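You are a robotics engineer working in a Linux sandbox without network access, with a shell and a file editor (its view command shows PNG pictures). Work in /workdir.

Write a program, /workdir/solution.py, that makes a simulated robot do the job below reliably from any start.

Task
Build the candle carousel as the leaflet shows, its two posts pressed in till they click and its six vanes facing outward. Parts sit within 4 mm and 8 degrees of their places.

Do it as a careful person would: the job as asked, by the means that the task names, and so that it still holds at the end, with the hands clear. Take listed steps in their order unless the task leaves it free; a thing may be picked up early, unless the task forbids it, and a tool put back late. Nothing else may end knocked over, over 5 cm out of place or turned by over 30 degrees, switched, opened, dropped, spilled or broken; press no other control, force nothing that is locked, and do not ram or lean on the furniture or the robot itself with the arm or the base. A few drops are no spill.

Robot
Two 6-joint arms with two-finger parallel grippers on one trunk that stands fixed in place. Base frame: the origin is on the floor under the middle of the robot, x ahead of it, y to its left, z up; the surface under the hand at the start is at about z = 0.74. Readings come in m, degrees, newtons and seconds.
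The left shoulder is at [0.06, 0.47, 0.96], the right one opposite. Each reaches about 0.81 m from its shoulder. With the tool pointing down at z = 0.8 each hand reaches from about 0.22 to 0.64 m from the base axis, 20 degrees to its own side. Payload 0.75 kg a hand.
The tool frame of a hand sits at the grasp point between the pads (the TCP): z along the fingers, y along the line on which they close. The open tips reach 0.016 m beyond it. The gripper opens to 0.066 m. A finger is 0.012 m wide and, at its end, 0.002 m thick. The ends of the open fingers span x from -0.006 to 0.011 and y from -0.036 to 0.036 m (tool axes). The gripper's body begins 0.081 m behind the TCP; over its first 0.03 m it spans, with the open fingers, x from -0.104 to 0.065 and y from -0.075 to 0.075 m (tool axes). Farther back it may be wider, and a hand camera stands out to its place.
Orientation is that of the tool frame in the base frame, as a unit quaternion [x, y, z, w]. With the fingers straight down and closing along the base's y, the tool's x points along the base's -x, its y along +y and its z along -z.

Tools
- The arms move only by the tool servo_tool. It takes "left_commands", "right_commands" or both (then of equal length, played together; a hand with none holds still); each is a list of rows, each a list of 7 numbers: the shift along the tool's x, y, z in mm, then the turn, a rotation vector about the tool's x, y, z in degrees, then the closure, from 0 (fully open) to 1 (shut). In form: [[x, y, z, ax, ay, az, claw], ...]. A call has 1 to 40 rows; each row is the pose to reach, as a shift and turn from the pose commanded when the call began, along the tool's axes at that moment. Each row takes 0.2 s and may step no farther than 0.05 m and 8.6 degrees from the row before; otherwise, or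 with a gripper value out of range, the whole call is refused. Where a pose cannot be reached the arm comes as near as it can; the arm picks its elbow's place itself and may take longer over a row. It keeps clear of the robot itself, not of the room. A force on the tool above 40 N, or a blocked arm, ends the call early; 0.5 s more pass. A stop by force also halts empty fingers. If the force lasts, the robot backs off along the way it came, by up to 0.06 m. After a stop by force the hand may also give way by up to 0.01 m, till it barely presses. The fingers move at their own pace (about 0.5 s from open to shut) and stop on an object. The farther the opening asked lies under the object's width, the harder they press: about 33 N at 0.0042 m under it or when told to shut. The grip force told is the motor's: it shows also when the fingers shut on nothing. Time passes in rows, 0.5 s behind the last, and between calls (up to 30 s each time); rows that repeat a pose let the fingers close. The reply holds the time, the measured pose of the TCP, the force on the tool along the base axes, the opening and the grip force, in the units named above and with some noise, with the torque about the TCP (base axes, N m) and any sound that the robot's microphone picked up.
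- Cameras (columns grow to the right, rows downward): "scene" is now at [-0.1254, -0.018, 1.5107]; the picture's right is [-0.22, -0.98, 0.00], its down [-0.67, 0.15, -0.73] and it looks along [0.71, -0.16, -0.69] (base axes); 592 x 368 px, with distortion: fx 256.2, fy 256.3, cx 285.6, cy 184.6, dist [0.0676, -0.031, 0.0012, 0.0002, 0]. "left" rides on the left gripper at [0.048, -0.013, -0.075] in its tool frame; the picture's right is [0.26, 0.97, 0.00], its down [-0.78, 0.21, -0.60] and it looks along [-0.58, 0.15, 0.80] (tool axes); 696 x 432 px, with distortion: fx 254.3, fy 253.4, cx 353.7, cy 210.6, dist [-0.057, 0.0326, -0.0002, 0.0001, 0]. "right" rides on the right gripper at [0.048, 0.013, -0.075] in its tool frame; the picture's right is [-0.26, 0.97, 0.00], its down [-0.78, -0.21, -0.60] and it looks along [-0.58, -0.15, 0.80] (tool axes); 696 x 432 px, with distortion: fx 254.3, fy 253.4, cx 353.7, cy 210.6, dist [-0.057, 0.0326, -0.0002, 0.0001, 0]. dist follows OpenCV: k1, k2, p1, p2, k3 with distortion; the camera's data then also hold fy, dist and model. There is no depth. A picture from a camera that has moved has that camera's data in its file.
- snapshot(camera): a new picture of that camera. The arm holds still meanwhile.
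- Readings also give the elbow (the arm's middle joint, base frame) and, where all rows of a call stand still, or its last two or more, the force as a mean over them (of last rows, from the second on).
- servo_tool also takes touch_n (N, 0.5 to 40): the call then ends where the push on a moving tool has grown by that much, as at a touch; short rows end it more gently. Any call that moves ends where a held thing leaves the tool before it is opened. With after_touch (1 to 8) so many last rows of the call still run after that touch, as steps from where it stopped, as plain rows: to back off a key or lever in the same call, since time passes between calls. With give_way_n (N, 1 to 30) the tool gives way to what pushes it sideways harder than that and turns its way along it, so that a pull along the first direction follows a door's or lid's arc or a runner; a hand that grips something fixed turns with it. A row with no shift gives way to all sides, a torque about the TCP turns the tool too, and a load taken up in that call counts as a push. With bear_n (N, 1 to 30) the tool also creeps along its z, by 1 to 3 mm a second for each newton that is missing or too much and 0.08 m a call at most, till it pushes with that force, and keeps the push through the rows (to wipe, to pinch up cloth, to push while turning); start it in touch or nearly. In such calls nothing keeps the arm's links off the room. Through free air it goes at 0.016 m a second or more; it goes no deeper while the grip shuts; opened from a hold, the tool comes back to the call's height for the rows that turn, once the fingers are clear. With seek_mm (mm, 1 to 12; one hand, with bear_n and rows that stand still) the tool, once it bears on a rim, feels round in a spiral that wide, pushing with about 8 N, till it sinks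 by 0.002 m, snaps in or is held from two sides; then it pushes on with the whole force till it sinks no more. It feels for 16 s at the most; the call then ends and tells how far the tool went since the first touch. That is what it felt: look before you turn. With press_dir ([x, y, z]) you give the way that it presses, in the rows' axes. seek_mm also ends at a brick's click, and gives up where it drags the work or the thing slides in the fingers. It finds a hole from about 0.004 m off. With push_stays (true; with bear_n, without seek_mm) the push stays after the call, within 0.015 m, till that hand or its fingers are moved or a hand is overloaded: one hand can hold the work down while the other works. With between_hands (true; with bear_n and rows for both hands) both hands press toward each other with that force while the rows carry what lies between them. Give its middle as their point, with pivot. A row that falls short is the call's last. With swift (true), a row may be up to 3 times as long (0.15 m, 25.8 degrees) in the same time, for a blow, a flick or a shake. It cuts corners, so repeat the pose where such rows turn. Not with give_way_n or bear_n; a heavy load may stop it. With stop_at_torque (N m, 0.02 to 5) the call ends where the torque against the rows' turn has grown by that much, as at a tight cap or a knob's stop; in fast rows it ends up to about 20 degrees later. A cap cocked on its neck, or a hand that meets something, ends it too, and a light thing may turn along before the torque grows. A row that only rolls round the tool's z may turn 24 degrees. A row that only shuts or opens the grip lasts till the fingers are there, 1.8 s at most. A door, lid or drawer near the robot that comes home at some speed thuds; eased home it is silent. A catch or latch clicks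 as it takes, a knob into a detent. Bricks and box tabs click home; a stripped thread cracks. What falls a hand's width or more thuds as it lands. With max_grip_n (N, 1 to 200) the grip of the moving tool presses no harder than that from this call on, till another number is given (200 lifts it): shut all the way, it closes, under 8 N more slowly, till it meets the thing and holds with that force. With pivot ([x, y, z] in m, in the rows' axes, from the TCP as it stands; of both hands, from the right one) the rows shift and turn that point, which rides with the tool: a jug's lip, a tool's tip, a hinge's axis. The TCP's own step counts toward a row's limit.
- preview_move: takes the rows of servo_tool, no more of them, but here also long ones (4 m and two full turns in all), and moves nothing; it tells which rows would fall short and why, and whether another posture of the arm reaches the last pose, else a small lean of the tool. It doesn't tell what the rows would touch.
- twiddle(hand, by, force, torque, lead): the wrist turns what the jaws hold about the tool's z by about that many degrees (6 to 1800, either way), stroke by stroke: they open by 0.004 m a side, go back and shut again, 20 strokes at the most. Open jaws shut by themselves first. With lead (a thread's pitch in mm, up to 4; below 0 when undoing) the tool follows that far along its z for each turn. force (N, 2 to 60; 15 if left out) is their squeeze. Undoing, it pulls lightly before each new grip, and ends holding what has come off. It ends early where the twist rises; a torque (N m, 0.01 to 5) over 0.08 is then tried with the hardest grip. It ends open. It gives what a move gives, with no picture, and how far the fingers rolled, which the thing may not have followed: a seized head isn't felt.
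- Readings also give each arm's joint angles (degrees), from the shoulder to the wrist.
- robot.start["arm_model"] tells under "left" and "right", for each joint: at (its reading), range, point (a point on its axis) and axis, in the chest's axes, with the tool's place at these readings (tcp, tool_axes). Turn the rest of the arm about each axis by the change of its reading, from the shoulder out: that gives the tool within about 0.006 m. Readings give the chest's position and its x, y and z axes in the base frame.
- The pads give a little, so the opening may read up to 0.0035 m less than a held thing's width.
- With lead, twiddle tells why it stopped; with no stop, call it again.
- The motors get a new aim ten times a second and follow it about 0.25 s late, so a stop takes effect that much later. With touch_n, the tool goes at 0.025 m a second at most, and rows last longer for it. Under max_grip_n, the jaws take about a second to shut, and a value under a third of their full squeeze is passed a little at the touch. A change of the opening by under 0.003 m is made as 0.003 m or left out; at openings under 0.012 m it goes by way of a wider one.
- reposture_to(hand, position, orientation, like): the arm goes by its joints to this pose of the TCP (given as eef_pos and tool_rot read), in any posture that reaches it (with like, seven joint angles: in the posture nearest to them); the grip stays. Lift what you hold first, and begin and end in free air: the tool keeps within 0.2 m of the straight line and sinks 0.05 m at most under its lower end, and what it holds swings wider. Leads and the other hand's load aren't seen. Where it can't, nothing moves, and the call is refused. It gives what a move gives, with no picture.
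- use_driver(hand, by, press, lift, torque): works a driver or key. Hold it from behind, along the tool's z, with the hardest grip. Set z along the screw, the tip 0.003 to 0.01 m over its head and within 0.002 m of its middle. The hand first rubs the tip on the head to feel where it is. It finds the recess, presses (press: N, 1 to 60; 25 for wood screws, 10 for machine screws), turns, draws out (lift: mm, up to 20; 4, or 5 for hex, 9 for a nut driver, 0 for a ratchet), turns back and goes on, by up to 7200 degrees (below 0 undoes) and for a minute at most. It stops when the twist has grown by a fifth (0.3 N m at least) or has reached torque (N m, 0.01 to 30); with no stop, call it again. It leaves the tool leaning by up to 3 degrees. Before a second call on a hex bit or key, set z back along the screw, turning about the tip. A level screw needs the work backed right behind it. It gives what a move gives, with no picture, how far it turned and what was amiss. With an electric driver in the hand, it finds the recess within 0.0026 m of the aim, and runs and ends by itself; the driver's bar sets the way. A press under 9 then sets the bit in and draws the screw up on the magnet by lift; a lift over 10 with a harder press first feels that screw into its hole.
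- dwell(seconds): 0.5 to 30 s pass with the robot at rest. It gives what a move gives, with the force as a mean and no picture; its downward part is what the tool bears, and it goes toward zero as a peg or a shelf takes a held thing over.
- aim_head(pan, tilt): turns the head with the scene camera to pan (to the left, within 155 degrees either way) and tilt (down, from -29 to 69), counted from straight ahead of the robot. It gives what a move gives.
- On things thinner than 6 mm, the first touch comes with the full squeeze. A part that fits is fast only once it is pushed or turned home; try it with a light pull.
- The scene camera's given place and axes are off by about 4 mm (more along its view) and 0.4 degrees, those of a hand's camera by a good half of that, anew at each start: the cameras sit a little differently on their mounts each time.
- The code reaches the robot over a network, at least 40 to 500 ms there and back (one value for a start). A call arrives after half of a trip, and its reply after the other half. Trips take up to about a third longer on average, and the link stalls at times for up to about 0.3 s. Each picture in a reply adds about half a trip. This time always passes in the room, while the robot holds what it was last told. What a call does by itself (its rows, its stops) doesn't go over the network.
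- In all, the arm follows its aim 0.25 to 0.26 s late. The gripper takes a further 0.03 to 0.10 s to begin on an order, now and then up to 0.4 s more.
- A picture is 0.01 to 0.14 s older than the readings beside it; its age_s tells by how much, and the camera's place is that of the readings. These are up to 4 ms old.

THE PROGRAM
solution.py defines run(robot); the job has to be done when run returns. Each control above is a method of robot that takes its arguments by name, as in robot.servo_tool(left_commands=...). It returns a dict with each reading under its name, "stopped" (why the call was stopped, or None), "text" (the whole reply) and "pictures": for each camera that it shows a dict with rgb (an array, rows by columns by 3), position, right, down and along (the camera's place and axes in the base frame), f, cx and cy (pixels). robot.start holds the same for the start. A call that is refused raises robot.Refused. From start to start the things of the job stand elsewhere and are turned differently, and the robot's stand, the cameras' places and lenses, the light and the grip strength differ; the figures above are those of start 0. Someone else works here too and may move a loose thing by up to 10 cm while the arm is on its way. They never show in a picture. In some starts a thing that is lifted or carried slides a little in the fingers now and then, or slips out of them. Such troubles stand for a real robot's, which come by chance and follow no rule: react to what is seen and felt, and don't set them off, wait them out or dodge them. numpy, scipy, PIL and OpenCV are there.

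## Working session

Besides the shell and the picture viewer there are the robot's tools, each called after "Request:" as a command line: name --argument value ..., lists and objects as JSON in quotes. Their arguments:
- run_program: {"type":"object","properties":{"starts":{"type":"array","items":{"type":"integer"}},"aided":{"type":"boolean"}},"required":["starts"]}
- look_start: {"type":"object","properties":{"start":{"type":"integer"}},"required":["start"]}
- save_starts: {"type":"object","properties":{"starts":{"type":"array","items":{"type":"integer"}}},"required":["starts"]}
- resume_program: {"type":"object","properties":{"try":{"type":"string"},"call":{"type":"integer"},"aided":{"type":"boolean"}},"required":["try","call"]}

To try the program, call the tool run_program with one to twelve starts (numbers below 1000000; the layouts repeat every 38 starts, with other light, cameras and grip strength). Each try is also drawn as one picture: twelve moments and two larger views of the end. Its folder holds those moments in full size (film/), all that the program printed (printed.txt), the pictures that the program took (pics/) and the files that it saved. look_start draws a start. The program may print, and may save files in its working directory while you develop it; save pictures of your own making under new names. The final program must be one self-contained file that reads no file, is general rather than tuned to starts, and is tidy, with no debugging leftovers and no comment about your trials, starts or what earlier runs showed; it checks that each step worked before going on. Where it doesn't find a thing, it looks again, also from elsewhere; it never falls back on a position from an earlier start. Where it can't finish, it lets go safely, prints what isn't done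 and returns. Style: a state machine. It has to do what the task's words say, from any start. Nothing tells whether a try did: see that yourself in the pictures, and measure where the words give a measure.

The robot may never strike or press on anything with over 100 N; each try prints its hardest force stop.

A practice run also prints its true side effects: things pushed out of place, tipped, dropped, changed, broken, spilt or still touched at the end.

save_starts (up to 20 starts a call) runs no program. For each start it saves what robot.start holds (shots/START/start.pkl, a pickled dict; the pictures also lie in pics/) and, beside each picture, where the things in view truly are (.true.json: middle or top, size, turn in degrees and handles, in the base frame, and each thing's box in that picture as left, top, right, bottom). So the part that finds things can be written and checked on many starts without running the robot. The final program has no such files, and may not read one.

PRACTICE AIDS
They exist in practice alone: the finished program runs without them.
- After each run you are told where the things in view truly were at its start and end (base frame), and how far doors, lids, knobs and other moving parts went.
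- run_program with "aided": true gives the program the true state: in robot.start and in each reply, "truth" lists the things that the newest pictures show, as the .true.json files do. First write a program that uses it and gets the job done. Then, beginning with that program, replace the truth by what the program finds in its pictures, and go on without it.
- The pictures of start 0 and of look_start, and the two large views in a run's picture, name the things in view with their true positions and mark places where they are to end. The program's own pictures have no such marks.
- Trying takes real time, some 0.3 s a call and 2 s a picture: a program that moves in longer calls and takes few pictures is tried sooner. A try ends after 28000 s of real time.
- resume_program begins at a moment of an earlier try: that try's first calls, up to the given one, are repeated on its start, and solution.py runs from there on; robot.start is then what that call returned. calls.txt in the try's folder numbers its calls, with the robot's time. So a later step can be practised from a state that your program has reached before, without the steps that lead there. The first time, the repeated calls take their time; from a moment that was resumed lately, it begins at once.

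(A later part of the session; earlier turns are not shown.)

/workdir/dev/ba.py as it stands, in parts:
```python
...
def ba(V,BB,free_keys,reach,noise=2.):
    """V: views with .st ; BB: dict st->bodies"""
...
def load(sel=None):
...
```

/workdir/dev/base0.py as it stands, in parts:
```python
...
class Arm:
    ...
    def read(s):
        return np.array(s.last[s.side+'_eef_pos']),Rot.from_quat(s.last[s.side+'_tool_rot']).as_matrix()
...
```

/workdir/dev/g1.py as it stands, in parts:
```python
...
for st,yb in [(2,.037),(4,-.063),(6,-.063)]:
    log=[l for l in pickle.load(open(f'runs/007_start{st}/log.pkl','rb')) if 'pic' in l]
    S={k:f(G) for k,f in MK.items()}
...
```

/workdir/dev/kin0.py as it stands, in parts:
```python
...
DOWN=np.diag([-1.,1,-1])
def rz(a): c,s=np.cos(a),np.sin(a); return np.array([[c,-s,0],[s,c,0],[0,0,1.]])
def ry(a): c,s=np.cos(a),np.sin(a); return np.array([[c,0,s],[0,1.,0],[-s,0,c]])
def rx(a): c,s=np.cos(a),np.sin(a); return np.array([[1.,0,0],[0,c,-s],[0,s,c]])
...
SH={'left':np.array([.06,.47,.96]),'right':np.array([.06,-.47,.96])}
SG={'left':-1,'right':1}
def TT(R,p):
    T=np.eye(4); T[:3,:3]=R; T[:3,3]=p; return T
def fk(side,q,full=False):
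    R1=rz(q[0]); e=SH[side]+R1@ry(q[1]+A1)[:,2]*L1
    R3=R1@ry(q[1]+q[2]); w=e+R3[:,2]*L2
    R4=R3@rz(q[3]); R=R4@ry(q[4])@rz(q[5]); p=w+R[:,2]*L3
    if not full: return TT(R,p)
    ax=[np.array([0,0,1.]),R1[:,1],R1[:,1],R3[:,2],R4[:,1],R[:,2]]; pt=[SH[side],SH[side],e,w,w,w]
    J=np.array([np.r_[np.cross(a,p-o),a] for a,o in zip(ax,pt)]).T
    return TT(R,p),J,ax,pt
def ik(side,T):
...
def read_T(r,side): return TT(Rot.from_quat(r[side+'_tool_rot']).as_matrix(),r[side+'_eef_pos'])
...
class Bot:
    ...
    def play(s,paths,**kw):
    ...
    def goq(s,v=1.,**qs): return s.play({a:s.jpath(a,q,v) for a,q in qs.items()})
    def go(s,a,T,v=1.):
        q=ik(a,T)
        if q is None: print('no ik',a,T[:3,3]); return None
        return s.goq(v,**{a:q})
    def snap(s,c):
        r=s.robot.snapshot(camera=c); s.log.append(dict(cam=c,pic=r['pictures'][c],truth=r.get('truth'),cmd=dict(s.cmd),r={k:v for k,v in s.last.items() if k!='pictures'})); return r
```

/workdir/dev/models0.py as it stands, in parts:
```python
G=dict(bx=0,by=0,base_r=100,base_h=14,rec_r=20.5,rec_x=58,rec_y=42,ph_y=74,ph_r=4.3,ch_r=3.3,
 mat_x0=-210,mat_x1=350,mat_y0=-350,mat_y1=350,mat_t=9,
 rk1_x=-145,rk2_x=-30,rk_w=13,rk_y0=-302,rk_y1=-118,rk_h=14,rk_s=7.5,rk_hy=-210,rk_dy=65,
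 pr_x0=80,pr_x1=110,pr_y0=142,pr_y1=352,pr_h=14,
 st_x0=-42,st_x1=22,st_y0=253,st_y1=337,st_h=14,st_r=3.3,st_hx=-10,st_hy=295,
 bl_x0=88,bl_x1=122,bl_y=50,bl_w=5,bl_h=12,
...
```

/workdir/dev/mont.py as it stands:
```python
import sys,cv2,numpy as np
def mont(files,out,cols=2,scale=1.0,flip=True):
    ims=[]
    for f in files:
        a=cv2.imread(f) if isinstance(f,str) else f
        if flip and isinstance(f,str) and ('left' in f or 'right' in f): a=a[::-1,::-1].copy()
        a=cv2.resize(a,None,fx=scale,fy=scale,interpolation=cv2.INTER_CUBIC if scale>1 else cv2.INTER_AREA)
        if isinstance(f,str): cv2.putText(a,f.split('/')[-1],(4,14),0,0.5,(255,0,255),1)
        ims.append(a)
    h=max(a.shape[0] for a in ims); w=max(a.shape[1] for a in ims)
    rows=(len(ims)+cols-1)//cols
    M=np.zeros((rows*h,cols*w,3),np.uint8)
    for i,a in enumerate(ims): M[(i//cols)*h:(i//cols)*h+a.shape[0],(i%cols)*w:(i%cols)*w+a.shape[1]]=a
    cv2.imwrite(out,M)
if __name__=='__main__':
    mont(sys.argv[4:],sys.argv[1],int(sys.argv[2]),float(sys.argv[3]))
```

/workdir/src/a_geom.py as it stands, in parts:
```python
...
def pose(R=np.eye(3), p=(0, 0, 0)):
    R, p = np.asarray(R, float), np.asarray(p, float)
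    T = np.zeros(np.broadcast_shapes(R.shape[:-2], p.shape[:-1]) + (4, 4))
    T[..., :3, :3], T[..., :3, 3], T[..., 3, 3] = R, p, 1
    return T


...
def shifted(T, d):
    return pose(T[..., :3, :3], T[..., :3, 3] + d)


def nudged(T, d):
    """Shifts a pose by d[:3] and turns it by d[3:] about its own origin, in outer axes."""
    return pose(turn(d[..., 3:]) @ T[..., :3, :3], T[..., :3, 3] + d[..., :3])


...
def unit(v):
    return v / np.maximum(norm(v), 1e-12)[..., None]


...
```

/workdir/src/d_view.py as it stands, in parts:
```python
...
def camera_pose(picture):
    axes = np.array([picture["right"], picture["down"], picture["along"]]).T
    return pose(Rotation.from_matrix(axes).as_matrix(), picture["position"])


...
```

```bash
cd /workdir; cat > dev/an3.py <<'E'
exec(open('dev/lib.py').read())
import kin0
from scipy.optimize import least_squares
out=pickle.load(open('dev/views.pkl','rb'))
def tau_g(a,q):
    T,J,ax,pt=kin0.fk(a,q,True); e,w=pt[2],pt[3]
    masses=[(1,.8,(pt[1]+e)/2),(2,.75,(e+w)/2),(5,.7,w+T[:3,2]*.08-T[:3,0]*.01)]
    return np.array([sum(m*9.81*ax[j]@np.cross(c-pt[j],-Z) for k,m,c in masses if j<=k) for j in range(6)])
U=np.array([MM]*3+[DEG]*3)
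for st in (2,4,6):
  for a in ('left','right'):
    L=[l for l in out if l['st']==st and l['cam']==a and l['a'][0]>.66 and np.sqrt(np.trace(l['spread'][:3,:3]))<.0012]
    Q=[];M=[];TG=[];E=[]
    for l in L:
        Tr=kin0.read_T(l['r'],a); M.append(inv(Tr)@camera_pose(l['pic']))
    M0=nudged(M[0],np.mean([gap(m,M[0]) for m in M],0))
    if st==2: print(M0[:3,3]*1000, np.std([gap(m,M0)/U for m in M],0))
    for l in L:
        q=kin0.ik(a,camera_pose(l['pic'])@inv(M0)); Q.append(q); TG.append(tau_g(a,q)); E.append(kin0.ik(a,l['cmd'][a])-q)
    W=1/np.array([.4*MM]*3+[.1*DEG]*3)
    def res(x):
        x=np.r_[x,np.zeros(28-len(x))]
        return np.array([gap(l['T'],kin0.fk(a,q*(1+x[22:28]*.01)+x[:6]*DEG+np.r_[0,x[12:16]*tg[1:5],0]*DEG+x[16:22]*e)@nudged(M0,x[6:12]*U)) for l,q,tg,e in zip(L,Q,TG,E)])
    for n in (12,16,22,28):
        pr=np.r_[[1/3]*6,[1/2.]*3,[1/.2]*3,[1/1]*4,[1/1]*6,[1/1]*6][:n]
        x=least_squares(lambda x:np.r_[(res(x)*W).ravel(),x*pr],np.zeros(n)).x; r=res(x)/U
        print(st,a,len(L),n,'rms',np.sqrt((r**2).mean(0)),x if n==16 else x[22:])
E
OMP_NUM_THREADS=1 python3 dev/an3.py
```

```text
[ 47.78 -12.43 -74.63] [0.46 0.32 0.52 0.06 0.08 0.06]
2 left 32 12 rms [0.7  1.11 1.09 0.1  0.1  0.08] []
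2 left 32 16 rms [0.61 1.19 0.39 0.12 0.11 0.07] [ 0.05  1.48 -1.56  0.81  1.84  1.22 -0.41 -1.73 -2.53  0.02 -0.3   0.02 -0.09  0.14 -0.11 -0.32]
2 left 32 22 rms [0.63 1.11 0.4  0.12 0.11 0.08] []
2 left 32 28 rms [0.45 0.56 0.4  0.1  0.13 0.11] [-0.84 -0.85  0.74  0.02  0.11 -0.01]
[ 47.75  12.67 -74.41] [0.59 0.38 0.59 0.07 0.11 0.1 ]
2 right 39 12 rms [0.43 0.49 0.67 0.17 0.12 0.14] []
2 right 39 16 rms [0.4  0.42 0.7  0.14 0.13 0.12] [ 1.02  0.37 -0.01 -3.32  0.42  0.74  1.07  3.07  1.14  0.02 -0.07 -0.02  0.04 -0.21 -0.47  0.68]
2 right 39 22 rms [0.4  0.43 0.67 0.15 0.13 0.12] []
2 right 39 28 rms [0.3  0.33 0.64 0.15 0.09 0.12] [-0.27  0.49  0.7   0.27  1.05 -0.02]
4 left 29 12 rms [1.39 1.59 2.04 0.17 0.18 0.18] []
4 left 29 16 rms [1.35 1.63 0.82 0.2  0.21 0.12] [-0.72  3.56 -2.25  4.1   3.3   3.94 -1.4  -0.56 -2.95  0.08  0.03  0.03 -0.19 -0.11 -0.92 -0.44]
4 left 29 22 rms [1.34 1.61 0.8  0.18 0.19 0.12] []
4 left 29 28 rms [0.71 0.83 0.7  0.19 0.24 0.18] [-1.66 -0.38  1.77 -0.95  0.26  0.19]
4 right 37 12 rms [0.87 1.5  1.09 0.12 0.24 0.12] []
4 right 37 16 rms [0.74 1.51 0.47 0.15 0.19 0.1 ] [-1.27  2.12 -1.72  1.91  2.65  0.16  2.57 -0.45 -2.89  0.19 -0.14  0.01 -0.15  0.09 -0.74  0.14]
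4 right 37 22 rms [0.75 1.33 0.41 0.15 0.14 0.13] []
4 right 37 28 rms [0.75 1.01 0.39 0.15 0.14 0.12] [-0.59  2.78  0.86  0.29  0.47  0.11]
6 left 28 12 rms [0.63 0.61 0.41 0.13 0.11 0.1 ] []
6 left 28 16 rms [0.64 0.54 0.33 0.13 0.1  0.1 ] [ 1.79 -0.44  2.71 -4.45 -0.36  0.55  1.76 -0.22 -2.37 -0.07 -0.01  0.    0.01 -0.62 -0.14  0.74]
6 left 28 22 rms [0.62 0.51 0.28 0.13 0.11 0.1 ] []
6 left 28 28 rms [0.48 0.56 0.27 0.13 0.11 0.1 ] [ 0.21  0.12 -0.27 -0.21 -0.27 -0.02]
6 right 28 12 rms [0.53 0.42 0.32 0.09 0.09 0.06] []
6 right 28 16 rms [0.52 0.42 0.31 0.09 0.09 0.06] [ 0.49  0.23  0.08 -1.22  0.11 -2.48 -1.88  2.41  2.56  0.03 -0.18 -0.04  0.   -0.13  0.17  0.17]
6 right 28 22 rms [0.52 0.42 0.28 0.08 0.09 0.06] []
6 right 28 28 rms [0.39 0.39 0.23 0.08 0.07 0.07] [-0.16  0.62  0.58  0.03  0.68 -0.01]
```

```bash
cd /workdir; python3 - <<'E'
s=open('dev/an3.py').read()
i=s.index("    def res(x):")
s=s[:i]+'''    def res(x,mode):
        o=[]
        for l,q,tg,e in zip(L,Q,TG,E):
            y=x[16:]; dq=x[:6]*DEG+np.r_[0,x[12:16]*tg[1:5],0]*DEG
            if mode=='h1': dq=dq+(y[:6]*np.sin(q)+y[6:]*np.cos(q))*DEG
            if mode=='h2': dq=dq+(y[:6]*np.sin(2*q)+y[6:]*np.cos(2*q))*DEG*.3
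            T,J,ax,pt=kin0.fk(a,q+dq,True)
            if mode in('base','bl'): T=pose(p=kin0.SH[a])@nudged(np.eye(4),y[:6]*U*[3,3,3,.5,.5,.5])@pose(p=-kin0.SH[a])@T
            if mode in('len','bl'): T=shifted(T,(unit(pt[2]-pt[1])*y[6]+ax[3]*y[7])*MM*3)
            o.append(gap(l['T'],T@nudged(M0,x[6:12]*U)))
        return np.array(o)
    for mode in ('h1','h2','base','len','bl'):
        pr=np.r_[[1/3]*6,[1/2.]*3,[1/.2]*3,[1/.3]*4,[1/1]*12]
        x=least_squares(lambda x:np.r_[(res(x,mode)*W).ravel(),x*pr],np.zeros(28),max_nfev=6).x; r=res(x,mode)/U
        print(st,a,mode,'rms',np.sqrt((r**2).mean(0)),x[12:24] if mode=='bl' else '',x[:12] if mode=='bl' else '')
'''
open('dev/an4.py','w').write(s)
E
OMP_NUM_THREADS=1 python3 dev/an4.py
```

```text
[ 47.78 -12.43 -74.63] [0.46 0.32 0.52 0.06 0.08 0.06]
2 left h1 rms [0.44 0.54 0.43 0.1  0.12 0.11]  
2 left h2 rms [0.45 0.53 0.42 0.11 0.12 0.11]  
2 left base rms [0.21 0.18 0.23 0.03 0.03 0.04]  
2 left len rms [0.37 1.08 0.4  0.09 0.07 0.07]  
2 left bl rms [0.21 0.18 0.23 0.03 0.03 0.04] [ 0.   -0.02 -0.   -0.03  1.77 -0.17 -0.36  0.09  0.16 -0.02  0.02  0.04] [-0.3  -0.14  0.02  0.93  1.68  0.83 -0.34 -1.44 -1.78  0.03 -0.25  0.02]
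[ 47.75  12.67 -74.41] [0.59 0.38 0.59 0.07 0.11 0.1 ]
2 right h1 rms [0.3  0.32 0.62 0.15 0.1  0.11]  
2 right h2 rms [0.31 0.31 0.62 0.15 0.1  0.11]  
2 right base rms [0.21 0.21 0.18 0.04 0.04 0.03]  
2 right len rms [0.36 0.42 0.66 0.15 0.13 0.12]  
2 right bl rms [0.21 0.21 0.18 0.04 0.04 0.03] [ 0.01 -0.04 -0.14 -0.02  0.46  0.58 -0.45 -0.25 -1.19  0.05  0.04 -0.02] [ 0.87  0.51 -0.   -2.74  0.48  0.38  1.08  2.99  0.7   0.04 -0.09 -0.02]
4 left h1 rms [0.87 1.   0.85 0.19 0.23 0.2 ]  
4 left h2 rms [0.89 0.99 0.86 0.19 0.24 0.19]  
4 left base rms [0.21 0.23 0.27 0.04 0.05 0.07]  
4 left len rms [0.75 1.31 0.57 0.13 0.14 0.09]  
4 left bl rms [0.21 0.23 0.27 0.04 0.05 0.07] [-0.   -0.05  0.01 -0.07  3.   -1.15  0.29  0.34  0.4  -0.07 -0.18  0.06] [-1.06  0.12  0.12  4.11  2.81  3.59 -1.95 -0.88  0.91 -0.04 -0.01  0.03]
4 right h1 rms [0.74 1.06 0.37 0.16 0.17 0.11]  
4 right h2 rms [0.77 1.07 0.36 0.16 0.17 0.11]  
4 right base rms [0.2  0.18 0.2  0.05 0.04 0.05]  
4 right len rms [0.59 1.44 0.5  0.14 0.16 0.08]  
4 right bl rms [0.21 0.18 0.19 0.05 0.04 0.05] [ 0.    0.03  0.01 -0.05  2.72 -0.75  0.53  0.31 -0.14 -0.03 -0.09  0.2 ] [-0.57  0.06  0.25  1.9   2.01  0.76  2.29 -0.31 -0.11  0.15 -0.09  0.01]
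6 left h1 rms [0.49 0.58 0.31 0.13 0.1  0.1 ]  
6 left h2 rms [0.48 0.58 0.3  0.13 0.1  0.1 ]  
6 left base rms [0.22 0.24 0.22 0.04 0.04 0.04]  
6 left len rms [0.6  0.56 0.34 0.13 0.1  0.1 ]  
6 left bl rms [0.23 0.24 0.22 0.04 0.04 0.04] [ 0.   -0.04  0.01  0.11  0.93  1.22 -0.16 -0.4  -0.77  0.07  0.01  0.07] [ 1.3   0.02  0.73 -4.45 -0.15  0.12  1.43 -0.59 -2.21 -0.15  0.01  0.  ]
6 right h1 rms [0.36 0.39 0.27 0.09 0.08 0.07]  
6 right h2 rms [0.36 0.39 0.27 0.09 0.08 0.07]  
6 right base rms [0.26 0.25 0.23 0.06 0.05 0.04]  
6 right len rms [0.45 0.43 0.25 0.08 0.09 0.06]  
6 right bl rms [0.26 0.24 0.23 0.05 0.04 0.04] [ 0.    0.01 -0.09 -0.03 -0.13  0.65 -0.03 -0.35  0.33  0.01 -0.21  0.13] [ 0.29 -0.11 -0.17 -1.17  0.11 -2.68 -1.96  2.23  1.81 -0.03 -0.17 -0.03]
```

```bash
cd /workdir
cat dev/kin0.py > solution.py; cat >> solution.py <<'E'
def gapp(T,T0): return np.r_[(T[:3,3]-T0[:3,3])*1000,Rot.from_matrix(T[:3,:3]@T0[:3,:3].T).as_rotvec(degrees=True)]
def run(robot):
    np.set_printoptions(precision=1,suppress=True,linewidth=200)
    B=Bot(robot); rng=np.random.default_rng(1)
    def err(T): return {a:gapp(read_T(B.last,a),T[a]) for a in SH}
    for (x,y,z,t) in [(0.36,0.2,1.0,0),(0.52,0.12,1.0,45)]:
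        for mode in ('plain','dither','ditherbig'):
          for rep in range(2):
            q0={};T={}
            for a in SH:
                p=np.array([x,-SG[a]*y,z])+rng.normal(size=3)*.012; d=p-SH[a]; az=np.arctan2(d[1],d[0])
                T[a]=TT(rz(az)@ry(-t*D)@DOWN,p); q0[a]=ik(a,T[a])
            q={a:q0[a].copy() for a in SH}
            for k in range(6):
                if mode=='plain': B.goq(**q)
                else:
                    amp=np.array([.3,1.2,.9,.4,.6,.5])*D*(1 if mode=='dither' else 1.6)
                    if k==0: B.goq(**q)
                    B.play({a:[fk(a,q[a]+amp*s) for s in (1,1,-.8,-.8,.6,.6,-.45,-.45,.3,.3,0)] for a in SH})
                e=err(T); print(mode,k,e['left'],e['right'])
                for a in SH: q[a]+=(q0[a]-ik(a,read_T(B.last,a)))*(1 if mode=='plain' else .8)
        for k in range(8):
            B.last=robot.dwell(seconds=1); e=err(T); print('dwell',k,e['left'],e['right'])
    # gripper pictures
    B.goq(left=ik('left',TT(DOWN,[.3,.3,1.02])),right=ik('right',TT(DOWN,[.3,-.3,1.02])))
    B.go('right',TT(DOWN,[.36,-.06,.95]))
    B.go('left',TT(rx(-55*D)@rz(-90*D)@DOWN,[.36,.13,1.0])); 
    for roll in (0,45,90,-90):
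        B.go('right',TT(DOWN@rz(roll*D),[.36,-.06,.95])); B.snap('right'); B.snap('left')
    B.go('right',TT(DOWN,[.36,-.06,.95]))
    for c in (.25,.5,.75,.9,1):
        B.claw['right']=c; B.play({'right':[B.cmd['right']]*3}); B.snap('right'); print(c,B.last['right_grip_width'])
    B.go('right',TT(DOWN@rz(90*D),[.36,-.06,.95])); B.snap('left')
    B.go('left',TT(DOWN,[.3,.3,1.02]))
    # touch
    for kw in (dict(touch_n=3),dict(touch_n=6),dict(bear_n=5),dict(bear_n=5,seek_mm=5)):
        T=TT(DOWN,[.40,-.03,.79]); B.last=robot.reposture_to(hand='right',position=[.4,-.03,.83],orientation=[0,1,0,0]); print(B.last['text'][:0],read_T(B.last,'right')[:3,3]*1000)
        r=robot.servo_tool(right_commands=[[0,0,45,0,0,0,1]]); print(read_T(r,'right')[:3,3]*1000,r['right_contact_force'],r['time_s'])
        r=robot.servo_tool(right_commands=[[0,0,35 if 'touch_n' in kw else 0,0,0,0,1]]*(1 if 'touch_n' in kw else 10),**kw); print(kw,r['text'])
        r=robot.servo_tool(right_commands=[[0,0,0,0,0,0,1]]*3); print(read_T(r,'right')[:3,3]*1000,r['right_contact_force'])
        r=robot.servo_tool(right_commands=[[0,0,-40,0,0,0,1]]); print(read_T(r,'right')[:3,3]*1000,r['right_contact_force'])
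    print(robot.preview_move(right_commands=[[0,0,-10,0,0,0,1]]))
    pickle.dump(B.log,open('log.pkl','wb'))
E
```

```text
(no output)
```

Request:
run_program --starts '[4]'

```text
start 4: the program crashed; ended at 156 s after 76 calls; force stops 0; side effects: none; picture: runs/008_start4/film.png
truly, at the start (base frame, m): red tealight middle [0.34, 0.046, 0.757], turned 22.0 degrees; red tealight middle [0.336, 0.184, 0.757], turned -126.0 degrees; red tealight middle [0.33, 0.252, 0.757], turned 12.0 degrees; red tealight middle [0.443, 0.31, 0.752], turned 6.0 degrees; carousel rotor middle [0.475, 0.232, 0.829], turned -90.0 degrees; little tree middle [0.58, 0.157, 0.784], turned -90.0 degrees; little tree middle [0.58, 0.107, 0.784], turned -90.0 degrees; bridge bar middle [0.59, -0.283, 0.765], turned -90.0 degrees; vane hub middle [0.495, 0.117, 0.768], turned -90.0 degrees; carousel vane middle [0.398, -0.273, 0.761], turned -160.0 degrees; carousel vane middle [0.334, -0.338, 0.76], turned -156.0 degrees; carousel vane middle [0.485, -0.401, 0.754], turned -141.0 degrees; carousel vane middle [0.486, -0.208, 0.767], turned 0.0 degrees; carousel vane middle [0.486, -0.273, 0.767], turned 0.0 degrees; carousel vane middle [0.321, -0.08, 0.761], turned 14.0 degrees; carousel post middle [0.58, 0.262, 0.817], turned -90.0 degrees
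truly, at the end (base frame, m): red tealight middle [0.34, 0.046, 0.757], turned 22.0 degrees; red tealight middle [0.336, 0.184, 0.757], turned -126.0 degrees; red tealight middle [0.33, 0.252, 0.757], turned 12.0 degrees; red tealight middle [0.443, 0.31, 0.752], turned 6.0 degrees; carousel rotor middle [0.475, 0.232, 0.829], turned -90.0 degrees; little tree middle [0.58, 0.157, 0.784], turned -90.0 degrees; little tree middle [0.58, 0.107, 0.784], turned -90.0 degrees; bridge bar middle [0.59, -0.283, 0.765], turned -90.0 degrees; vane hub middle [0.495, 0.117, 0.768], turned -90.0 degrees; carousel vane middle [0.398, -0.273, 0.761], turned -160.0 degrees; carousel vane middle [0.334, -0.338, 0.76], turned -156.0 degrees; carousel vane middle [0.485, -0.401, 0.754], turned -141.0 degrees; carousel vane middle [0.486, -0.208, 0.767], turned 0.0 degrees; carousel vane middle [0.486, -0.273, 0.767], turned 0.0 degrees; carousel vane middle [0.321, -0.08, 0.761], turned 14.0 degrees; carousel post middle [0.58, 0.262, 0.817], turned -90.0 degrees
 [ 0.2 -0.3  0.1  0.2 -0.4  0.1]
plain 2 [ 0.9  0.9 -2.6 -0.1 -0.1 -0.1] [-1.2 -1.1 -5.1 -0.4  0.6  0.2]
plain 3 [-1.7  1.4 -4.3  0.5  0.6  0.5] [ 0.5 -1.2 -3.  -0.4  0.4 -0.3]
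plain 4 [-1.  -0.  -2.   0.3  0.2 -0.2] [-0.1  0.7 -2.1  0.1  0.3  0. ]
plain 5 [-0.9 -1.4 -0.3 -0.1  0.4 -0.3] [ 0.9  1.2 -0.9  0.3 -0.2  0.3]
plain 0 [-0.2 -0.9  1.4  0.4  0.3 -0.3] [-1.1 -1.9  1.6 -0.3  0.3 -0.1]
plain 1 [ 0.4 -0.7  0.7  0.3  0.2 -0.1] [-0.5 -0.5  0.1 -0.1  0.5 -0.1]
plain 2 [-0.   0.6 -5.3 -0.1  0.2  0.2] [ 0.4  2.   1.8  0.3 -0.1  0.4]
plain 3 [-0.   1.9 -5.8  0.2  0.2  0.4] [ 1.8  0.3  0.9  0.3 -0.5 -0.1]
plain 4 [-0.8  0.4 -3.1  0.2  0.5 -0.1] [ 0.2 -0.7 -1.2 -0.2  0.  -0.1]
plain 5 [ 0.5 -0.1  0.7  0.2  0.3 -0.1] [-0.2 -0.7 -1.6 -0.3  0.2 -0.1]
dither 0 [ -0.5   0.4 -15.9   1.1   1.9   0. ] [-0.3  1.1 -6.1 -0.5  1.2  0.1]
dither 1 [ 1.7  0.6  0.8  0.2 -0.1 -0.1] [-1.2 -1.4 -5.  -0.7  0.6  0. ]
dither 2 [ 1.   1.3 -0.1 -0.1  0.   0. ] [-0.1  0.8  0.4 -0.3 -0.1  0.1]
dither 3 [-1.3 -0.1  2.2  0.3 -0.1 -0.1] [ 0.  -2.2 -0.8  0.1  0.2 -0.1]
dither 4 [-0.  -1.2  3.2 -0.3 -0.4  0.4] [ 1.  -0.2  3.2  0.3 -0.4 -0.2]
dither 5 [-0.6  0.   0.8 -0.2 -0.1 -0.2] [-0.1  2.2  0.1  0.3 -0.   0.1]
dither 0 [ 0.9  0.6 -5.3  0.8  1.  -0.1] [ -0.4  -1.4 -10.9  -1.3   1.5  -0.2]
dither 1 [ -1.1   0.9 -12.5   0.7   1.    0.3] [ 0.5  0.8  1.6  0.2  0.1 -0.1]
dither 2 [-0.1 -0.6  3.8  0.1 -0.5 -0.4] [-0.5  1.3  0.8  0.2  0.   0.3]
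dither 3 [ 0.4 -0.4  4.  -0.1 -0.3 -0.1] [-2.2 -0.7 -2.7 -0.4  0.4 -0.1]
dither 4 [ 0.6  1.1  1.3 -0.3 -0.1  0.4] [ 0.3  1.2  2.7  0.4 -0.3 -0. ]
dither 5 [-0.3 -1.6  1.1 -0.3  0.1 -0.1] [ 1.5 -1.  -0.6 -0.  -0.1 -0. ]
Traceback (most recent call last):
  File "solution.py", line 83, in run
    B.play({a:[fk(a,q[a]+amp*s) for s in (1,1,-.8,-.8,.6,.6,-.45,-.45,.3,.3,0)] for a in SH})
    ~~~~~~^^^^^^^^^^^^^^^^^^^^^^^^^^^^^^^^^^^^^^^^^^^^^^^^^^^^^^^^^^^^^^^^^^^^^^^^^^^^^^^^^^^
  File "solution.py", line 47, in play
    s.last=s.robot.servo_tool(**arg,**kw)
           ~~~~~~~~~~~~~~~~~~^^^^^^^^^^^^
Refused: row 3 steps farther than a row can; nothing moved
```

```bash
cd /workdir; grep -v -E "^(left_|chest|head|right_(elbow|grip|grasp|wrist|tool)|right joints)" runs/008_start4/printed.txt | cut -c1-330 | sed 's/  */ /g' | awk 'NR<=44 || NR>62'
```

```text
plain 0 [ 0.1 1. 7.3 -0.1 -0.3 0.6] [-0.2 3.3 -5.6 -1.2 1. -0.2]
plain 1 [-0.3 0.1 -0.1 0.1 -0.1 -0.2] [ 1. -0.8 -0.5 -0.1 0.1 0.4]
plain 2 [-0.5 0.2 -1.1 0.1 -0. -0.2] [ 0.3 -0.1 0.4 0.2 0.2 0.1]
plain 3 [-0.9 -0.3 -1.6 -0.1 0.1 -0.2] [ 0. -1.2 -0.5 0.4 -0.1 -0.1]
plain 4 [-0.6 1.1 -2. 0.2 0.5 -0.2] [-1.4 -2. -0.3 -0.2 -0.1 -0.1]
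plain 5 [ 0.7 0.4 -0.9 0.2 0.2 -0.2] [-0.4 -0.7 2.5 0. -0.4 -0.1]
plain 0 [ 3.1 -0.5 -5.5 0.8 0.9 0.1] [-3.7 0.1 4. -0. 0.1 0.3]
plain 1 [-0.7 0.6 -1.8 0.6 0.5 -0.1] [-1. -0.7 -0.5 -0.3 0.4 0. ]
plain 2 [-0.9 -0.4 -0.5 0. 0. -0.1] [ 0.9 0.5 -0.4 0. 0. 0. ]
plain 3 [-0.7 -0.5 0. -0.2 -0.2 -0.1] [ 1.1 0.5 -0.4 0. -0.1 0. ]
plain 4 [-1.2 -0.4 0.1 -0.2 -0.2 -0.1] [ 1.4 0.8 -0.4 0.1 -0.2 -0. ]
plain 5 [-0.7 0.2 0.5 -0.2 -0.2 -0.1] [ 1.3 0.7 -0.5 0.2 -0.2 -0.3]
dither 0 [-1.2 1.2 -1.9 0.9 0.7 -0. ] [-1.2 -1.1 -3.2 -0.9 1. -0. ]
dither 1 [ 0.2 0.4 -1.8 0.4 0.3 -0.1] [ 1.6 0.7 1.4 -0.1 -0.1 0. ]
dither 2 [ 0.7 -0.1 0.5 -0.2 -0.2 0.1] [-1.2 1.3 -1.6 -0.1 0.2 0.2]
dither 3 [ 0.3 -0.5 1.6 -0.1 -0.1 -0. ] [-0.6 -1.1 1.4 -0. 0.1 0. ]
dither 4 [-0.2 0.6 -0.4 0. 0.1 -0. ] [ 0.1 0.2 0.3 0.3 -0.1 0.1]
dither 5 [-0.1 -0.4 -2.6 0.1 0.3 -0. ] [ 0.2 -0.2 -1.3 -0.1 0.1 -0.3]
dither 0 [-0.1 -0. -0.5 0.6 0.5 -0.1] [ 0.1 -0.3 -1.8 -0.7 0.7 0.1]
dither 1 [-0.1 1.5 -3.6 0.6 0.6 -0.1] [ 1.1 0.3 -2.1 -0.2 0.2 -0.2]
dither 2 [-0.2 0.8 -0.4 0.1 0.2 0.3] [-1.3 -1. 0.2 -0.3 0.1 -0.1]
dither 3 [ 0.5 0.2 0.1 0.1 -0.1 0. ] [-1. 0.5 0.7 0.3 -0. 0.3]
dither 4 [-1.2 -1. -0.3 -0.2 0.2 -0.1] [ 1.3 -1. -0.6 -0.3 0. -0.1]
dither 5 [-0.3 0.3 0.1 0.2 -0.2 0. ] [ 0.5 0.3 -0.4 0.1 0. -0.1]
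ditherbig 0 [ 0.6 0.7 -0.5 0.5 0.4 -0.3] [ 0.7 -1. -0.7 -0.6 0.6 -0.2]
ditherbig 1 [-0.2 1. -1.2 0.4 0.3 0.4] [-1.6 0. -0.6 -0.4 0.5 0.3]
ditherbig 2 [-1.4 0.1 -1.1 0.2 0.1 -0.1] [-1. -0.2 -1.5 0. -0.1 -0.3]
ditherbig 3 [ 0.3 0.9 -1.1 0.2 0.2 -0.3] [ 1.3 2.6 -0.8 -0.1 -0. 0.1]
ditherbig 4 [ 0.1 -1.4 1.7 -0.3 -0.1 0.4] [ 0.2 -0.8 0.2 0.2 0.2 -0. ]
ditherbig 5 [-1.3 1. -0.7 0.2 0.2 -0.3] [-0.5 0.1 -0.7 -0.1 0.1 0.1]
ditherbig 0 [ 1.4 0.1 -1.5 0.6 0.6 -0.2] [-1. 0.4 -0.9 -0.7 0.7 -0.2]
ditherbig 1 [-0.8 1.4 -2.5 0.6 0.5 -0.2] [-0.2 -1.7 -0.9 -0.2 0.2 0.3]
ditherbig 2 [-0.7 0.1 1.2 -0.2 -0.2 0.3] [0.7 1.2 0.9 0.1 0. 0.1]
ditherbig 3 [ 0.6 -0.2 -4.3 0.2 0.3 0.1] [-1.4 -0.3 -1.9 0. 0. -0.1]
ditherbig 4 [-0.1 -0.1 3.9 -0.2 -0.2 -0.1] [ 2.1 0.2 -2.2 -0.2 0.3 -0.1]
ditherbig 5 [-1.2 0.5 -1.2 0. 0. 0.1] [-1.9 -0.8 1.5 0. -0.1 0. ]
dwell 0 [-1.1 0.4 -0.8 0. 0. 0.1] [-1.6 -0.7 1.8 0.2 -0.2 0. ]
dwell 1 [-1.1 0.2 -0.5 0. 0. 0.1] [-1.4 -0.5 2. 0.2 -0.3 0. ]
dwell 2 [-1. 0.1 -0.3 -0. -0.1 0.1] [-1.3 -0.4 2.1 0.2 -0.3 0. ]
dwell 3 [-0.9 0. -0.1 -0. -0.1 0.1] [-1.1 -0.3 2.3 0.2 -0.3 0. ]
dwell 4 [-0.9 -0.1 0. -0. -0.1 0.1] [-1. -0.3 2.5 0.2 -0.3 0. ]
dwell 5 [-0.5 0. 0.2 -0. -0.1 0.1] [-0.9 -0.2 2.6 0.3 -0.4 0. ]
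dwell 6 [-0.4 -0.1 0.4 -0.2 -0.2 0.1] [-0.8 -0.2 2.6 0.3 -0.4 0. ]
dwell 7 [-0.4 -0.2 0.5 -0.1 -0.1 0.1] [-0.8 -0.2 2.7 0.3 -0.4 0. ]
dither 0 [ 0.9 0.6 -5.3 0.8 1. -0.1] [ -0.4 -1.4 -10.9 -1.3 1.5 -0.2]
dither 1 [ -1.1 0.9 -12.5 0.7 1. 0.3] [ 0.5 0.8 1.6 0.2 0.1 -0.1]
dither 2 [-0.1 -0.6 3.8 0.1 -0.5 -0.4] [-0.5 1.3 0.8 0.2 0. 0.3]
dither 3 [ 0.4 -0.4 4. -0.1 -0.3 -0.1] [-2.2 -0.7 -2.7 -0.4 0.4 -0.1]
dither 4 [ 0.6 1.1 1.3 -0.3 -0.1 0.4] [ 0.3 1.2 2.7 0.4 -0.3 -0. ]
dither 5 [-0.3 -1.6 1.1 -0.3 0.1 -0.1] [ 1.5 -1. -0.6 -0. -0.1 -0. ]
Traceback (most recent call last):
 File "solution.py", line 83, in run
 B.play({a:[fk(a,q[a]+amp*s) for s in (1,1,-.8,-.8,.6,.6,-.45,-.45,.3,.3,0)] for a in SH})
 ~~~~~~^^^^^^^^^^^^^^^^^^^^^^^^^^^^^^^^^^^^^^^^^^^^^^^^^^^^^^^^^^^^^^^^^^^^^^^^^^^^^^^^^^^
 File "solution.py", line 47, in play
 s.last=s.robot.servo_tool(**arg,**kw)
 ~~~~~~~~~~~~~~~~~~^^^^^^^^^^^^
Refused: row 3 steps farther than a row can; nothing moved
```

```bash
cd /workdir; python3 - <<'E'
s=open('solution.py').read()
i=s.index("    for (x,y,z,t) in"); j=s.index("    # gripper pictures")
s=s[:i]+'''    T={a:TT(DOWN,[.36,-SG[a]*.2,1.0]) for a in SH}; B.goq(**{a:ik(a,T[a]) for a in SH})
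    def mv(d,n):
        old={a:read_T(B.last,a) for a in SH}
        B.play({a:[TT(B.cmd[a][:3,:3],B.cmd[a][:3,3]+np.array(d)*.001*k/n) for k in range(1,n+1)] for a in SH})
        return np.r_[gapp(read_T(B.last,'left'),old['left'])[:3],gapp(read_T(B.last,'right'),old['right'])[:3]]
    for d,n in [((0,0,0),1),((0,0,0),6),((0,0,-.5),1),((0,0,-2),1),((0,0,-2),8),((0,0,-6),1),((0,0,-6),8),((0,.5,0),1),((0,2,0),1),((0,2,0),8)]:
        if any(d): mv(-np.sign(d)*25,1); mv(np.sign(d)*20,2)
        R=np.array([mv(d,n) for k in range(7)]); print(d,n,'mean',R.mean(0),'sd',R.std(0))
        B.goq(**{a:ik(a,T[a]) for a in SH})
'''+s[j:]
open('solution.py','w').write(s)
E
```

```text
(no output)
```

Request:
run_program --starts '[4]'

```text
start 4: the program ran to its end; ended at 216 s after 147 calls; force stops 0; side effects: none; picture: runs/009_start4/film.png
truly, at the start (base frame, m): red tealight middle [0.34, 0.046, 0.757], turned 22.0 degrees; red tealight middle [0.336, 0.184, 0.757], turned -126.0 degrees; red tealight middle [0.33, 0.252, 0.757], turned 12.0 degrees; red tealight middle [0.443, 0.31, 0.752], turned 6.0 degrees; carousel rotor middle [0.475, 0.232, 0.829], turned -90.0 degrees; little tree middle [0.58, 0.157, 0.784], turned -90.0 degrees; little tree middle [0.58, 0.107, 0.784], turned -90.0 degrees; bridge bar middle [0.59, -0.283, 0.765], turned -90.0 degrees; vane hub middle [0.495, 0.117, 0.768], turned -90.0 degrees; carousel vane middle [0.398, -0.273, 0.761], turned -160.0 degrees; carousel vane middle [0.334, -0.338, 0.76], turned -156.0 degrees; carousel vane middle [0.485, -0.401, 0.754], turned -141.0 degrees; carousel vane middle [0.486, -0.208, 0.767], turned 0.0 degrees; carousel vane middle [0.486, -0.273, 0.767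], turned 0.0 degrees; carousel vane middle [0.321, -0.08, 0.761], turned 14.0 degrees; carousel post middle [0.58, 0.262, 0.817], turned -90.0 degrees
truly, at the end (base frame, m): red tealight middle [0.34, 0.046, 0.757], turned 22.0 degrees; red tealight middle [0.336, 0.184, 0.757], turned -126.0 degrees; red tealight middle [0.33, 0.252, 0.757], turned 12.0 degrees; red tealight middle [0.443, 0.31, 0.752], turned 6.0 degrees; carousel rotor middle [0.475, 0.232, 0.829], turned -90.0 degrees; little tree middle [0.58, 0.157, 0.784], turned -90.0 degrees; little tree middle [0.58, 0.107, 0.784], turned -90.0 degrees; bridge bar middle [0.59, -0.283, 0.765], turned -90.0 degrees; vane hub middle [0.495, 0.117, 0.768], turned -90.0 degrees; carousel vane middle [0.398, -0.273, 0.761], turned -160.0 degrees; carousel vane middle [0.334, -0.338, 0.76], turned -156.0 degrees; carousel vane middle [0.485, -0.401, 0.754], turned -142.0 degrees; carousel vane middle [0.486, -0.208, 0.767], turned 0.0 degrees; carousel vane middle [0.486, -0.273, 0.767], turned 0.0 degrees; carousel vane middle [0.321, -0.08, 0.761], turned 14.0 degrees; carousel post middle [0.58, 0.262, 0.817], turned -90.0 degrees
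rce on the tool changed by as much as was asked; the commanded pose now lies on the row's line, as far along as the tool got
[398.5 -32.  782.1] [-1.7, -3.1, -0.5]
[394.7 -36.4 803.2] [-1.3, -0.6, -3.2]
 [394.2 -35.8 806.6]
[398.9 -30.2 783. ] [1.1, 3.2, 2.5] 191.5
{'bear_n': 5} time_s: 194.3
left_eef_pos: [0.2998, 0.3, 1.0158]
left_tool_rot: [0.0, 1.0, 0.005, -0.01]
left_contact_force: [-1.2, -0.4, 0.2]
left_mean force: [-0.78, 0.43, -0.45]
left_wrist_torque: [-0.04, -0.06, 0.02]
left_grip_width: 0.0659
left_grasp_force: 0.1
left_joint angles: [35.2, -10.7, 0.0, 110.4, 0.2, 81.7, 35.1]
left_elbow: [0.0619, 0.4679, 1.266]
right_eef_pos: [0.3995, -0.0293, 0.7818]
right_tool_rot: [0.003, 1.0, -0.003, -0.002]
right_contact_force: [-5.0, -5.2, 7.4]
right_mean force: [-2.86, -2.95, 7.64]
right_wrist_torque: [0.05, -0.1, 0.03]
right_grip_width: 0.0
right_grasp_force: 25.4
right_joint angles: [52.4, 53.8, 0.0, 57.2, 0.0, 69.3, 52.6]
right_elbow: [0.2292, -0.2498, 1.089]
right joints allow a turn about the tool's z of: [120.0, -220.0]
chest position: [-0.0001, -0.0, 0.9601]
chest axes: [[1.0, 0.0, 0.0001], [0.0, 1.0, 0.0], [-0.0001, 0.0, 1.0]]
head pan, tilt: [2.9, 47.4]
[399.5 -29.3 781.9] [-4.8, -5.1, 6.6]
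[393.8 -37.2 791.5] [-1.2, -0.7, -3.7]
 [394.3 -36.7 799.9]
[398.9 -31.  782.8] [2.0, 2.7, 2.5] 198.7
{'bear_n': 5, 'seek_mm': 5} time_s: 213.6
left_eef_pos: [0.2998, 0.2999, 1.0157]
left_tool_rot: [0.0, 1.0, 0.005, -0.011]
left_contact_force: [-1.3, 0.2, 0.1]
left_mean force: [-0.5, 0.3, -0.01]
left_wrist_torque: [-0.01, -0.02, 0.01]
left_grip_width: 0.0659
left_grasp_force: 0.0
left_joint angles: [35.2, -10.6, 0.0, 110.3, 0.2, 81.8, 35.1]
left_elbow: [0.0629, 0.4682, 1.2659]
right_eef_pos: [0.4059, -0.0401, 0.7817]
right_tool_rot: [-0.002, 1.0, 0.001, -0.003]
right_contact_force: [8.4, 11.2, 7.1]
right_mean force: [-0.13, 1.09, 7.81]
right_wrist_torque: [-0.06, 0.15, -0.02]
right_grip_width: 0.0
right_grasp_force: 25.5
right_joint angles: [51.0, 52.6, 0.0, 59.5, 0.4, 68.0, 50.6]
right_elbow: [0.2329, -0.2559, 1.095]
right joints allow a turn about the tool's z of: [120.0, -220.0]
the right tool went since the first touch: [0.0069, -0.0091, 0.0]
chest position: [-0.0001, 0.0001, 0.9601]
chest axes: [[1.0, 0.0, 0.0001], [0.0, 1.0, -0.0001], [-0.0001, 0.0001, 1.0]]
head pan, tilt: [2.9, 47.4]
[405.7 -40.4 781.6] [7.6, 10.0, 7.4]
[399.3 -49.1 794.8] [-1.2, 0.1, -3.9]
{'stopped': None, 'text': 'every row is in reach', 'every row is in reach': '', 'pictures': {}}
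```

```bash
cd /workdir; grep -v -E "^(left_|chest|head|right_(elbow|grip|grasp|wrist|tool|joint)|right joints)" runs/009_start4/printed.txt | cut -c1-400 | sed 's/  */ /g' | head -60; ls runs/009_start4/pics | grep png | tr '\n' ' '
```

```text
(0, 0, 0) 1 mean [-0.1 -0. -0.4 0. -0.2 0. ] sd [0.1 0.2 0.3 0.1 0.4 0. ]
(0, 0, 0) 6 mean [-0.1 -0. -0.3 -0. -0.1 0.2] sd [0.1 0.1 0.1 0.1 0.1 0.1]
(0, 0, -0.5) 1 mean [ 0.1 0.1 -0.5 -0.1 -0.1 -0.4] sd [0.1 0.3 0.3 0.1 0.2 0.4]
(0, 0, -2) 1 mean [ 0.1 -0.1 -1.7 -0.1 -0.1 -1.8] sd [0.3 0.3 0.7 0.3 0.2 0.6]
(0, 0, -2) 8 mean [-0.2 0.2 -2.3 -0. -0.1 -1.6] sd [0.5 0.5 1.2 0.2 0.2 0.3]
(0, 0, -6) 1 mean [ 0.1 -0.1 -5.5 -0. 0. -5. ] sd [0.4 0.2 0.9 0.5 0.6 0.7]
(0, 0, -6) 8 mean [-0.1 0.1 -4.4 -0.2 -0.1 -4.6] sd [0.5 0.4 0.8 0.4 0.4 0.7]
(0, 0.5, 0) 1 mean [ 0. 0.8 -0.2 0.1 0.5 -0. ] sd [0.3 0.4 0.3 0.2 0.2 0.2]
(0, 2, 0) 1 mean [-0.1 2.1 0. 0.1 1.9 -0.1] sd [0.3 0.5 0.4 0.5 0.5 0.2]
(0, 2, 0) 8 mean [0. 2.1 0.1 0. 2.1 0.1] sd [0.5 0.4 0.5 0.4 0.2 0.4]
0.25 0.05
0.5 0.0329
0.75 0.017
0.9 0.0059
1 0.0
 [395.9 -33.7 822.4]
[397.9 -32.1 782.7] [1.3, 1.9, 0.9] 180.2
{'touch_n': 3} time_s: 181.4
right_eef_pos: [0.3982, -0.032, 0.7821]
right_contact_force: [-2.5, -3.2, 0.2]
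stopped in row 1 (right hand): the force on the tool changed by as much as was asked; the commanded pose now lies on the row's line, as far along as the tool got
[398.2 -32.2 782.2] [-2.8, -2.3, 0.6]
[394.9 -36.9 804.4] [-1.1, -2.7, -3.0]
 [395.1 -36.5 807.6]
[397.8 -32.3 783.9] [1.3, 2.3, 2.4] 185.9
{'touch_n': 6} time_s: 187.2
right_eef_pos: [0.3985, -0.0319, 0.782]
right_contact_force: [-2.7, -4.1, 0.3]
stopped in row 1 (right hand): the force on the tool changed by as much as was asked; the commanded pose now lies on the row's line, as far along as the tool got
[398.5 -32. 782.1] [-1.7, -3.1, -0.5]
[394.7 -36.4 803.2] [-1.3, -0.6, -3.2]
 [394.2 -35.8 806.6]
[398.9 -30.2 783. ] [1.1, 3.2, 2.5] 191.5
{'bear_n': 5} time_s: 194.3
right_eef_pos: [0.3995, -0.0293, 0.7818]
right_contact_force: [-5.0, -5.2, 7.4]
right_mean force: [-2.86, -2.95, 7.64]
[399.5 -29.3 781.9] [-4.8, -5.1, 6.6]
[393.8 -37.2 791.5] [-1.2, -0.7, -3.7]
 [394.3 -36.7 799.9]
[398.9 -31. 782.8] [2.0, 2.7, 2.5] 198.7
{'bear_n': 5, 'seek_mm': 5} time_s: 213.6
right_eef_pos: [0.4059, -0.0401, 0.7817]
right_contact_force: [8.4, 11.2, 7.1]
right_mean force: [-0.13, 1.09, 7.81]
the right tool went since the first touch: [0.0069, -0.0091, 0.0]
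[405.7 -40.4 781.6] [7.6, 10.0, 7.4]
[399.3 -49.1 794.8] [-1.2, 0.1, -3.9]
{'stopped': None, 'text': 'every row is in reach', 'every row is in reach': '', 'pictures': {}}
000_left.png 000_right.png 000_scene.png 125_right.png 126_left.png 128_right.png 129_left.png 131_right.png 132_left.png 135_right.png 136_left.png 139_right.png 141_right.png 144_right.png 146_right.png 148_right.png 150_left.png 
```

```bash
cd /workdir; cat > dev/an5.py <<'E'
exec(open('dev/lib.py').read())
import kin0
def tau_g(a,q):
    T,J,ax,pt=kin0.fk(a,q,True); e,w=pt[2],pt[3]
    masses=[(1,.8,(pt[1]+e)/2),(2,.75,(e+w)/2),(5,.7,w+T[:3,2]*.08-T[:3,0]*.02)]
    return np.array([sum(m*9.81*ax[j]@np.cross(c-pt[j],-Z) for k,m,c in masses if j<=k) for j in range(6)])
for st in (2,4,6):
  log=[l for l in pickle.load(open(f'runs/007_start{st}/log.pkl','rb')) if 'pic' not in l]
  for a in ('left','right'):
    C=np.array([kin0.ik(a,l['cmd'][a]) for l in log]); Q=np.array([kin0.ik(a,kin0.read_T(l['r'],a)) for l in log]); TG=np.array([tau_g(a,q) for q in Q])
    dC=np.r_[C[:1]*0,np.diff(C,axis=0)]/DEG; E=(C-Q)/DEG; s=''
    for j in range(6):
        m=abs(dC[:,j])>3; A=np.c_[np.ones(m.sum()),np.sign(dC[m,j])]
        if j in(1,2): A=np.c_[A,TG[m,j]-TG[m,j].mean(),(TG[m,j]-TG[m,j].mean())*A[:,1]]
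        x=np.linalg.lstsq(A,E[m,j],rcond=None)[0]; s+=f' | J{j+1} {x} r{np.std(E[m,j]-A@x):.2f}'
    print(st,a[0],s.replace('  ',' '))
    m=abs(dC).max(1)>0; A=[];b=[]
    for l,q,e in zip(np.array(log)[m],Q[m],E[m]):
        J=kin0.fk(a,q,True)[1]; P=-np.linalg.pinv(J[:3].T); A.append(np.c_[P*e,P]); b.append(l['r'][a+'_contact_force'])
    A=np.vstack(A); b=np.concatenate(b); x=np.linalg.solve(A.T@A+.01*np.eye(12),A.T@b); print('   kp/deg',x[:6],np.std(b-A@x),np.std(b))
E
python3 dev/an5.py; P=runs/009_start4/pics; python3 dev/mont.py pics/m.png 3 0.9 $P/126_left.png $P/129_left.png $P/132_left.png $P/136_left.png $P/150_left.png $P/125_right.png $P/141_right.png $P/144_right.png $P/148_right.png
```

```text
2 l  | J1 [0.02 0.15] r0.14 | J2 [-0.74 1.12 -0.17 0.06] r0.27 | J3 [0.46 0.55 0.65 0.64] r0.39 | J4 [-0.13 0.41] r0.40 | J5 [-0.88 0.46] r0.27 | J6 [0.09 0.34] r0.49
   kp/deg [ 1.07  0.95  3.04  2.44  1.3  -0.  ] 2.7104526062955046 3.810632672581721
2 r  | J1 [0.07 0.17] r0.14 | J2 [-0.62 1.27 -0.34 -0.05] r0.30 | J3 [ 0.57 0.42 1.2 -0.71] r0.52 | J4 [0.01 0.57] r0.69 | J5 [-1.13 0.32] r0.39 | J6 [-0.16 0.39] r0.72
   kp/deg [0.42 0.98 2.68 2.59 2.23 0.  ] 2.8909030265823192 3.87118607508524
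4 l  | J1 [-0.06 0.1 ] r0.11 | J2 [-0.8  1.25 -0.17 0.07] r0.19 | J3 [ 0.32 0.54 -0.04 -0.06] r0.39 | J4 [-0.03 0.3 ] r0.66 | J5 [-0.77 0.37] r0.28 | J6 [-0.13 0.4 ] r0.61
   kp/deg [1.1  1.36 4.15 3.4  1.53 0.  ] 3.060083950680952 4.86476222827196
4 r  | J1 [-0.  0.13] r0.14 | J2 [-0.72 1.18 -0.34 -0.02] r0.32 | J3 [0.6 0.32 0.11 0.39] r0.52 | J4 [0.38 0.58] r0.69 | J5 [-0.87 0.32] r0.30 | J6 [-0.32 0.4 ] r0.71
   kp/deg [0.89 0.88 2.84 3.81 2.02 0.  ] 2.6367763001238766 3.6629956011002363
6 l  | J1 [-0.03 0.16] r0.16 | J2 [-0.9  1.22 -0.22 0.07] r0.33 | J3 [ 0.7  0.37 -1.32 0.69] r0.81 | J4 [0.22 0.47] r0.78 | J5 [-1.09 0.22] r0.50 | J6 [-0.14 0.34] r0.81
   kp/deg [1.15 1.33 3.94 5.08 3.4  0.  ] 4.123951167210281 5.617540827081203
6 r  | J1 [0.08 0.13] r0.15 | J2 [-0.45 1.2 -0.34 -0.01] r0.32 | J3 [0.52 0.32 0.25 0.24] r0.58 | J4 [-0.27 0.64] r0.80 | J5 [-0.9  0.35] r0.45 | J6 [0.28 0.48] r0.88
   kp/deg [ 1.07  0.88  2.8   2.66  1.62 -0.  ] 2.5895441538121116 3.532163120258641
```

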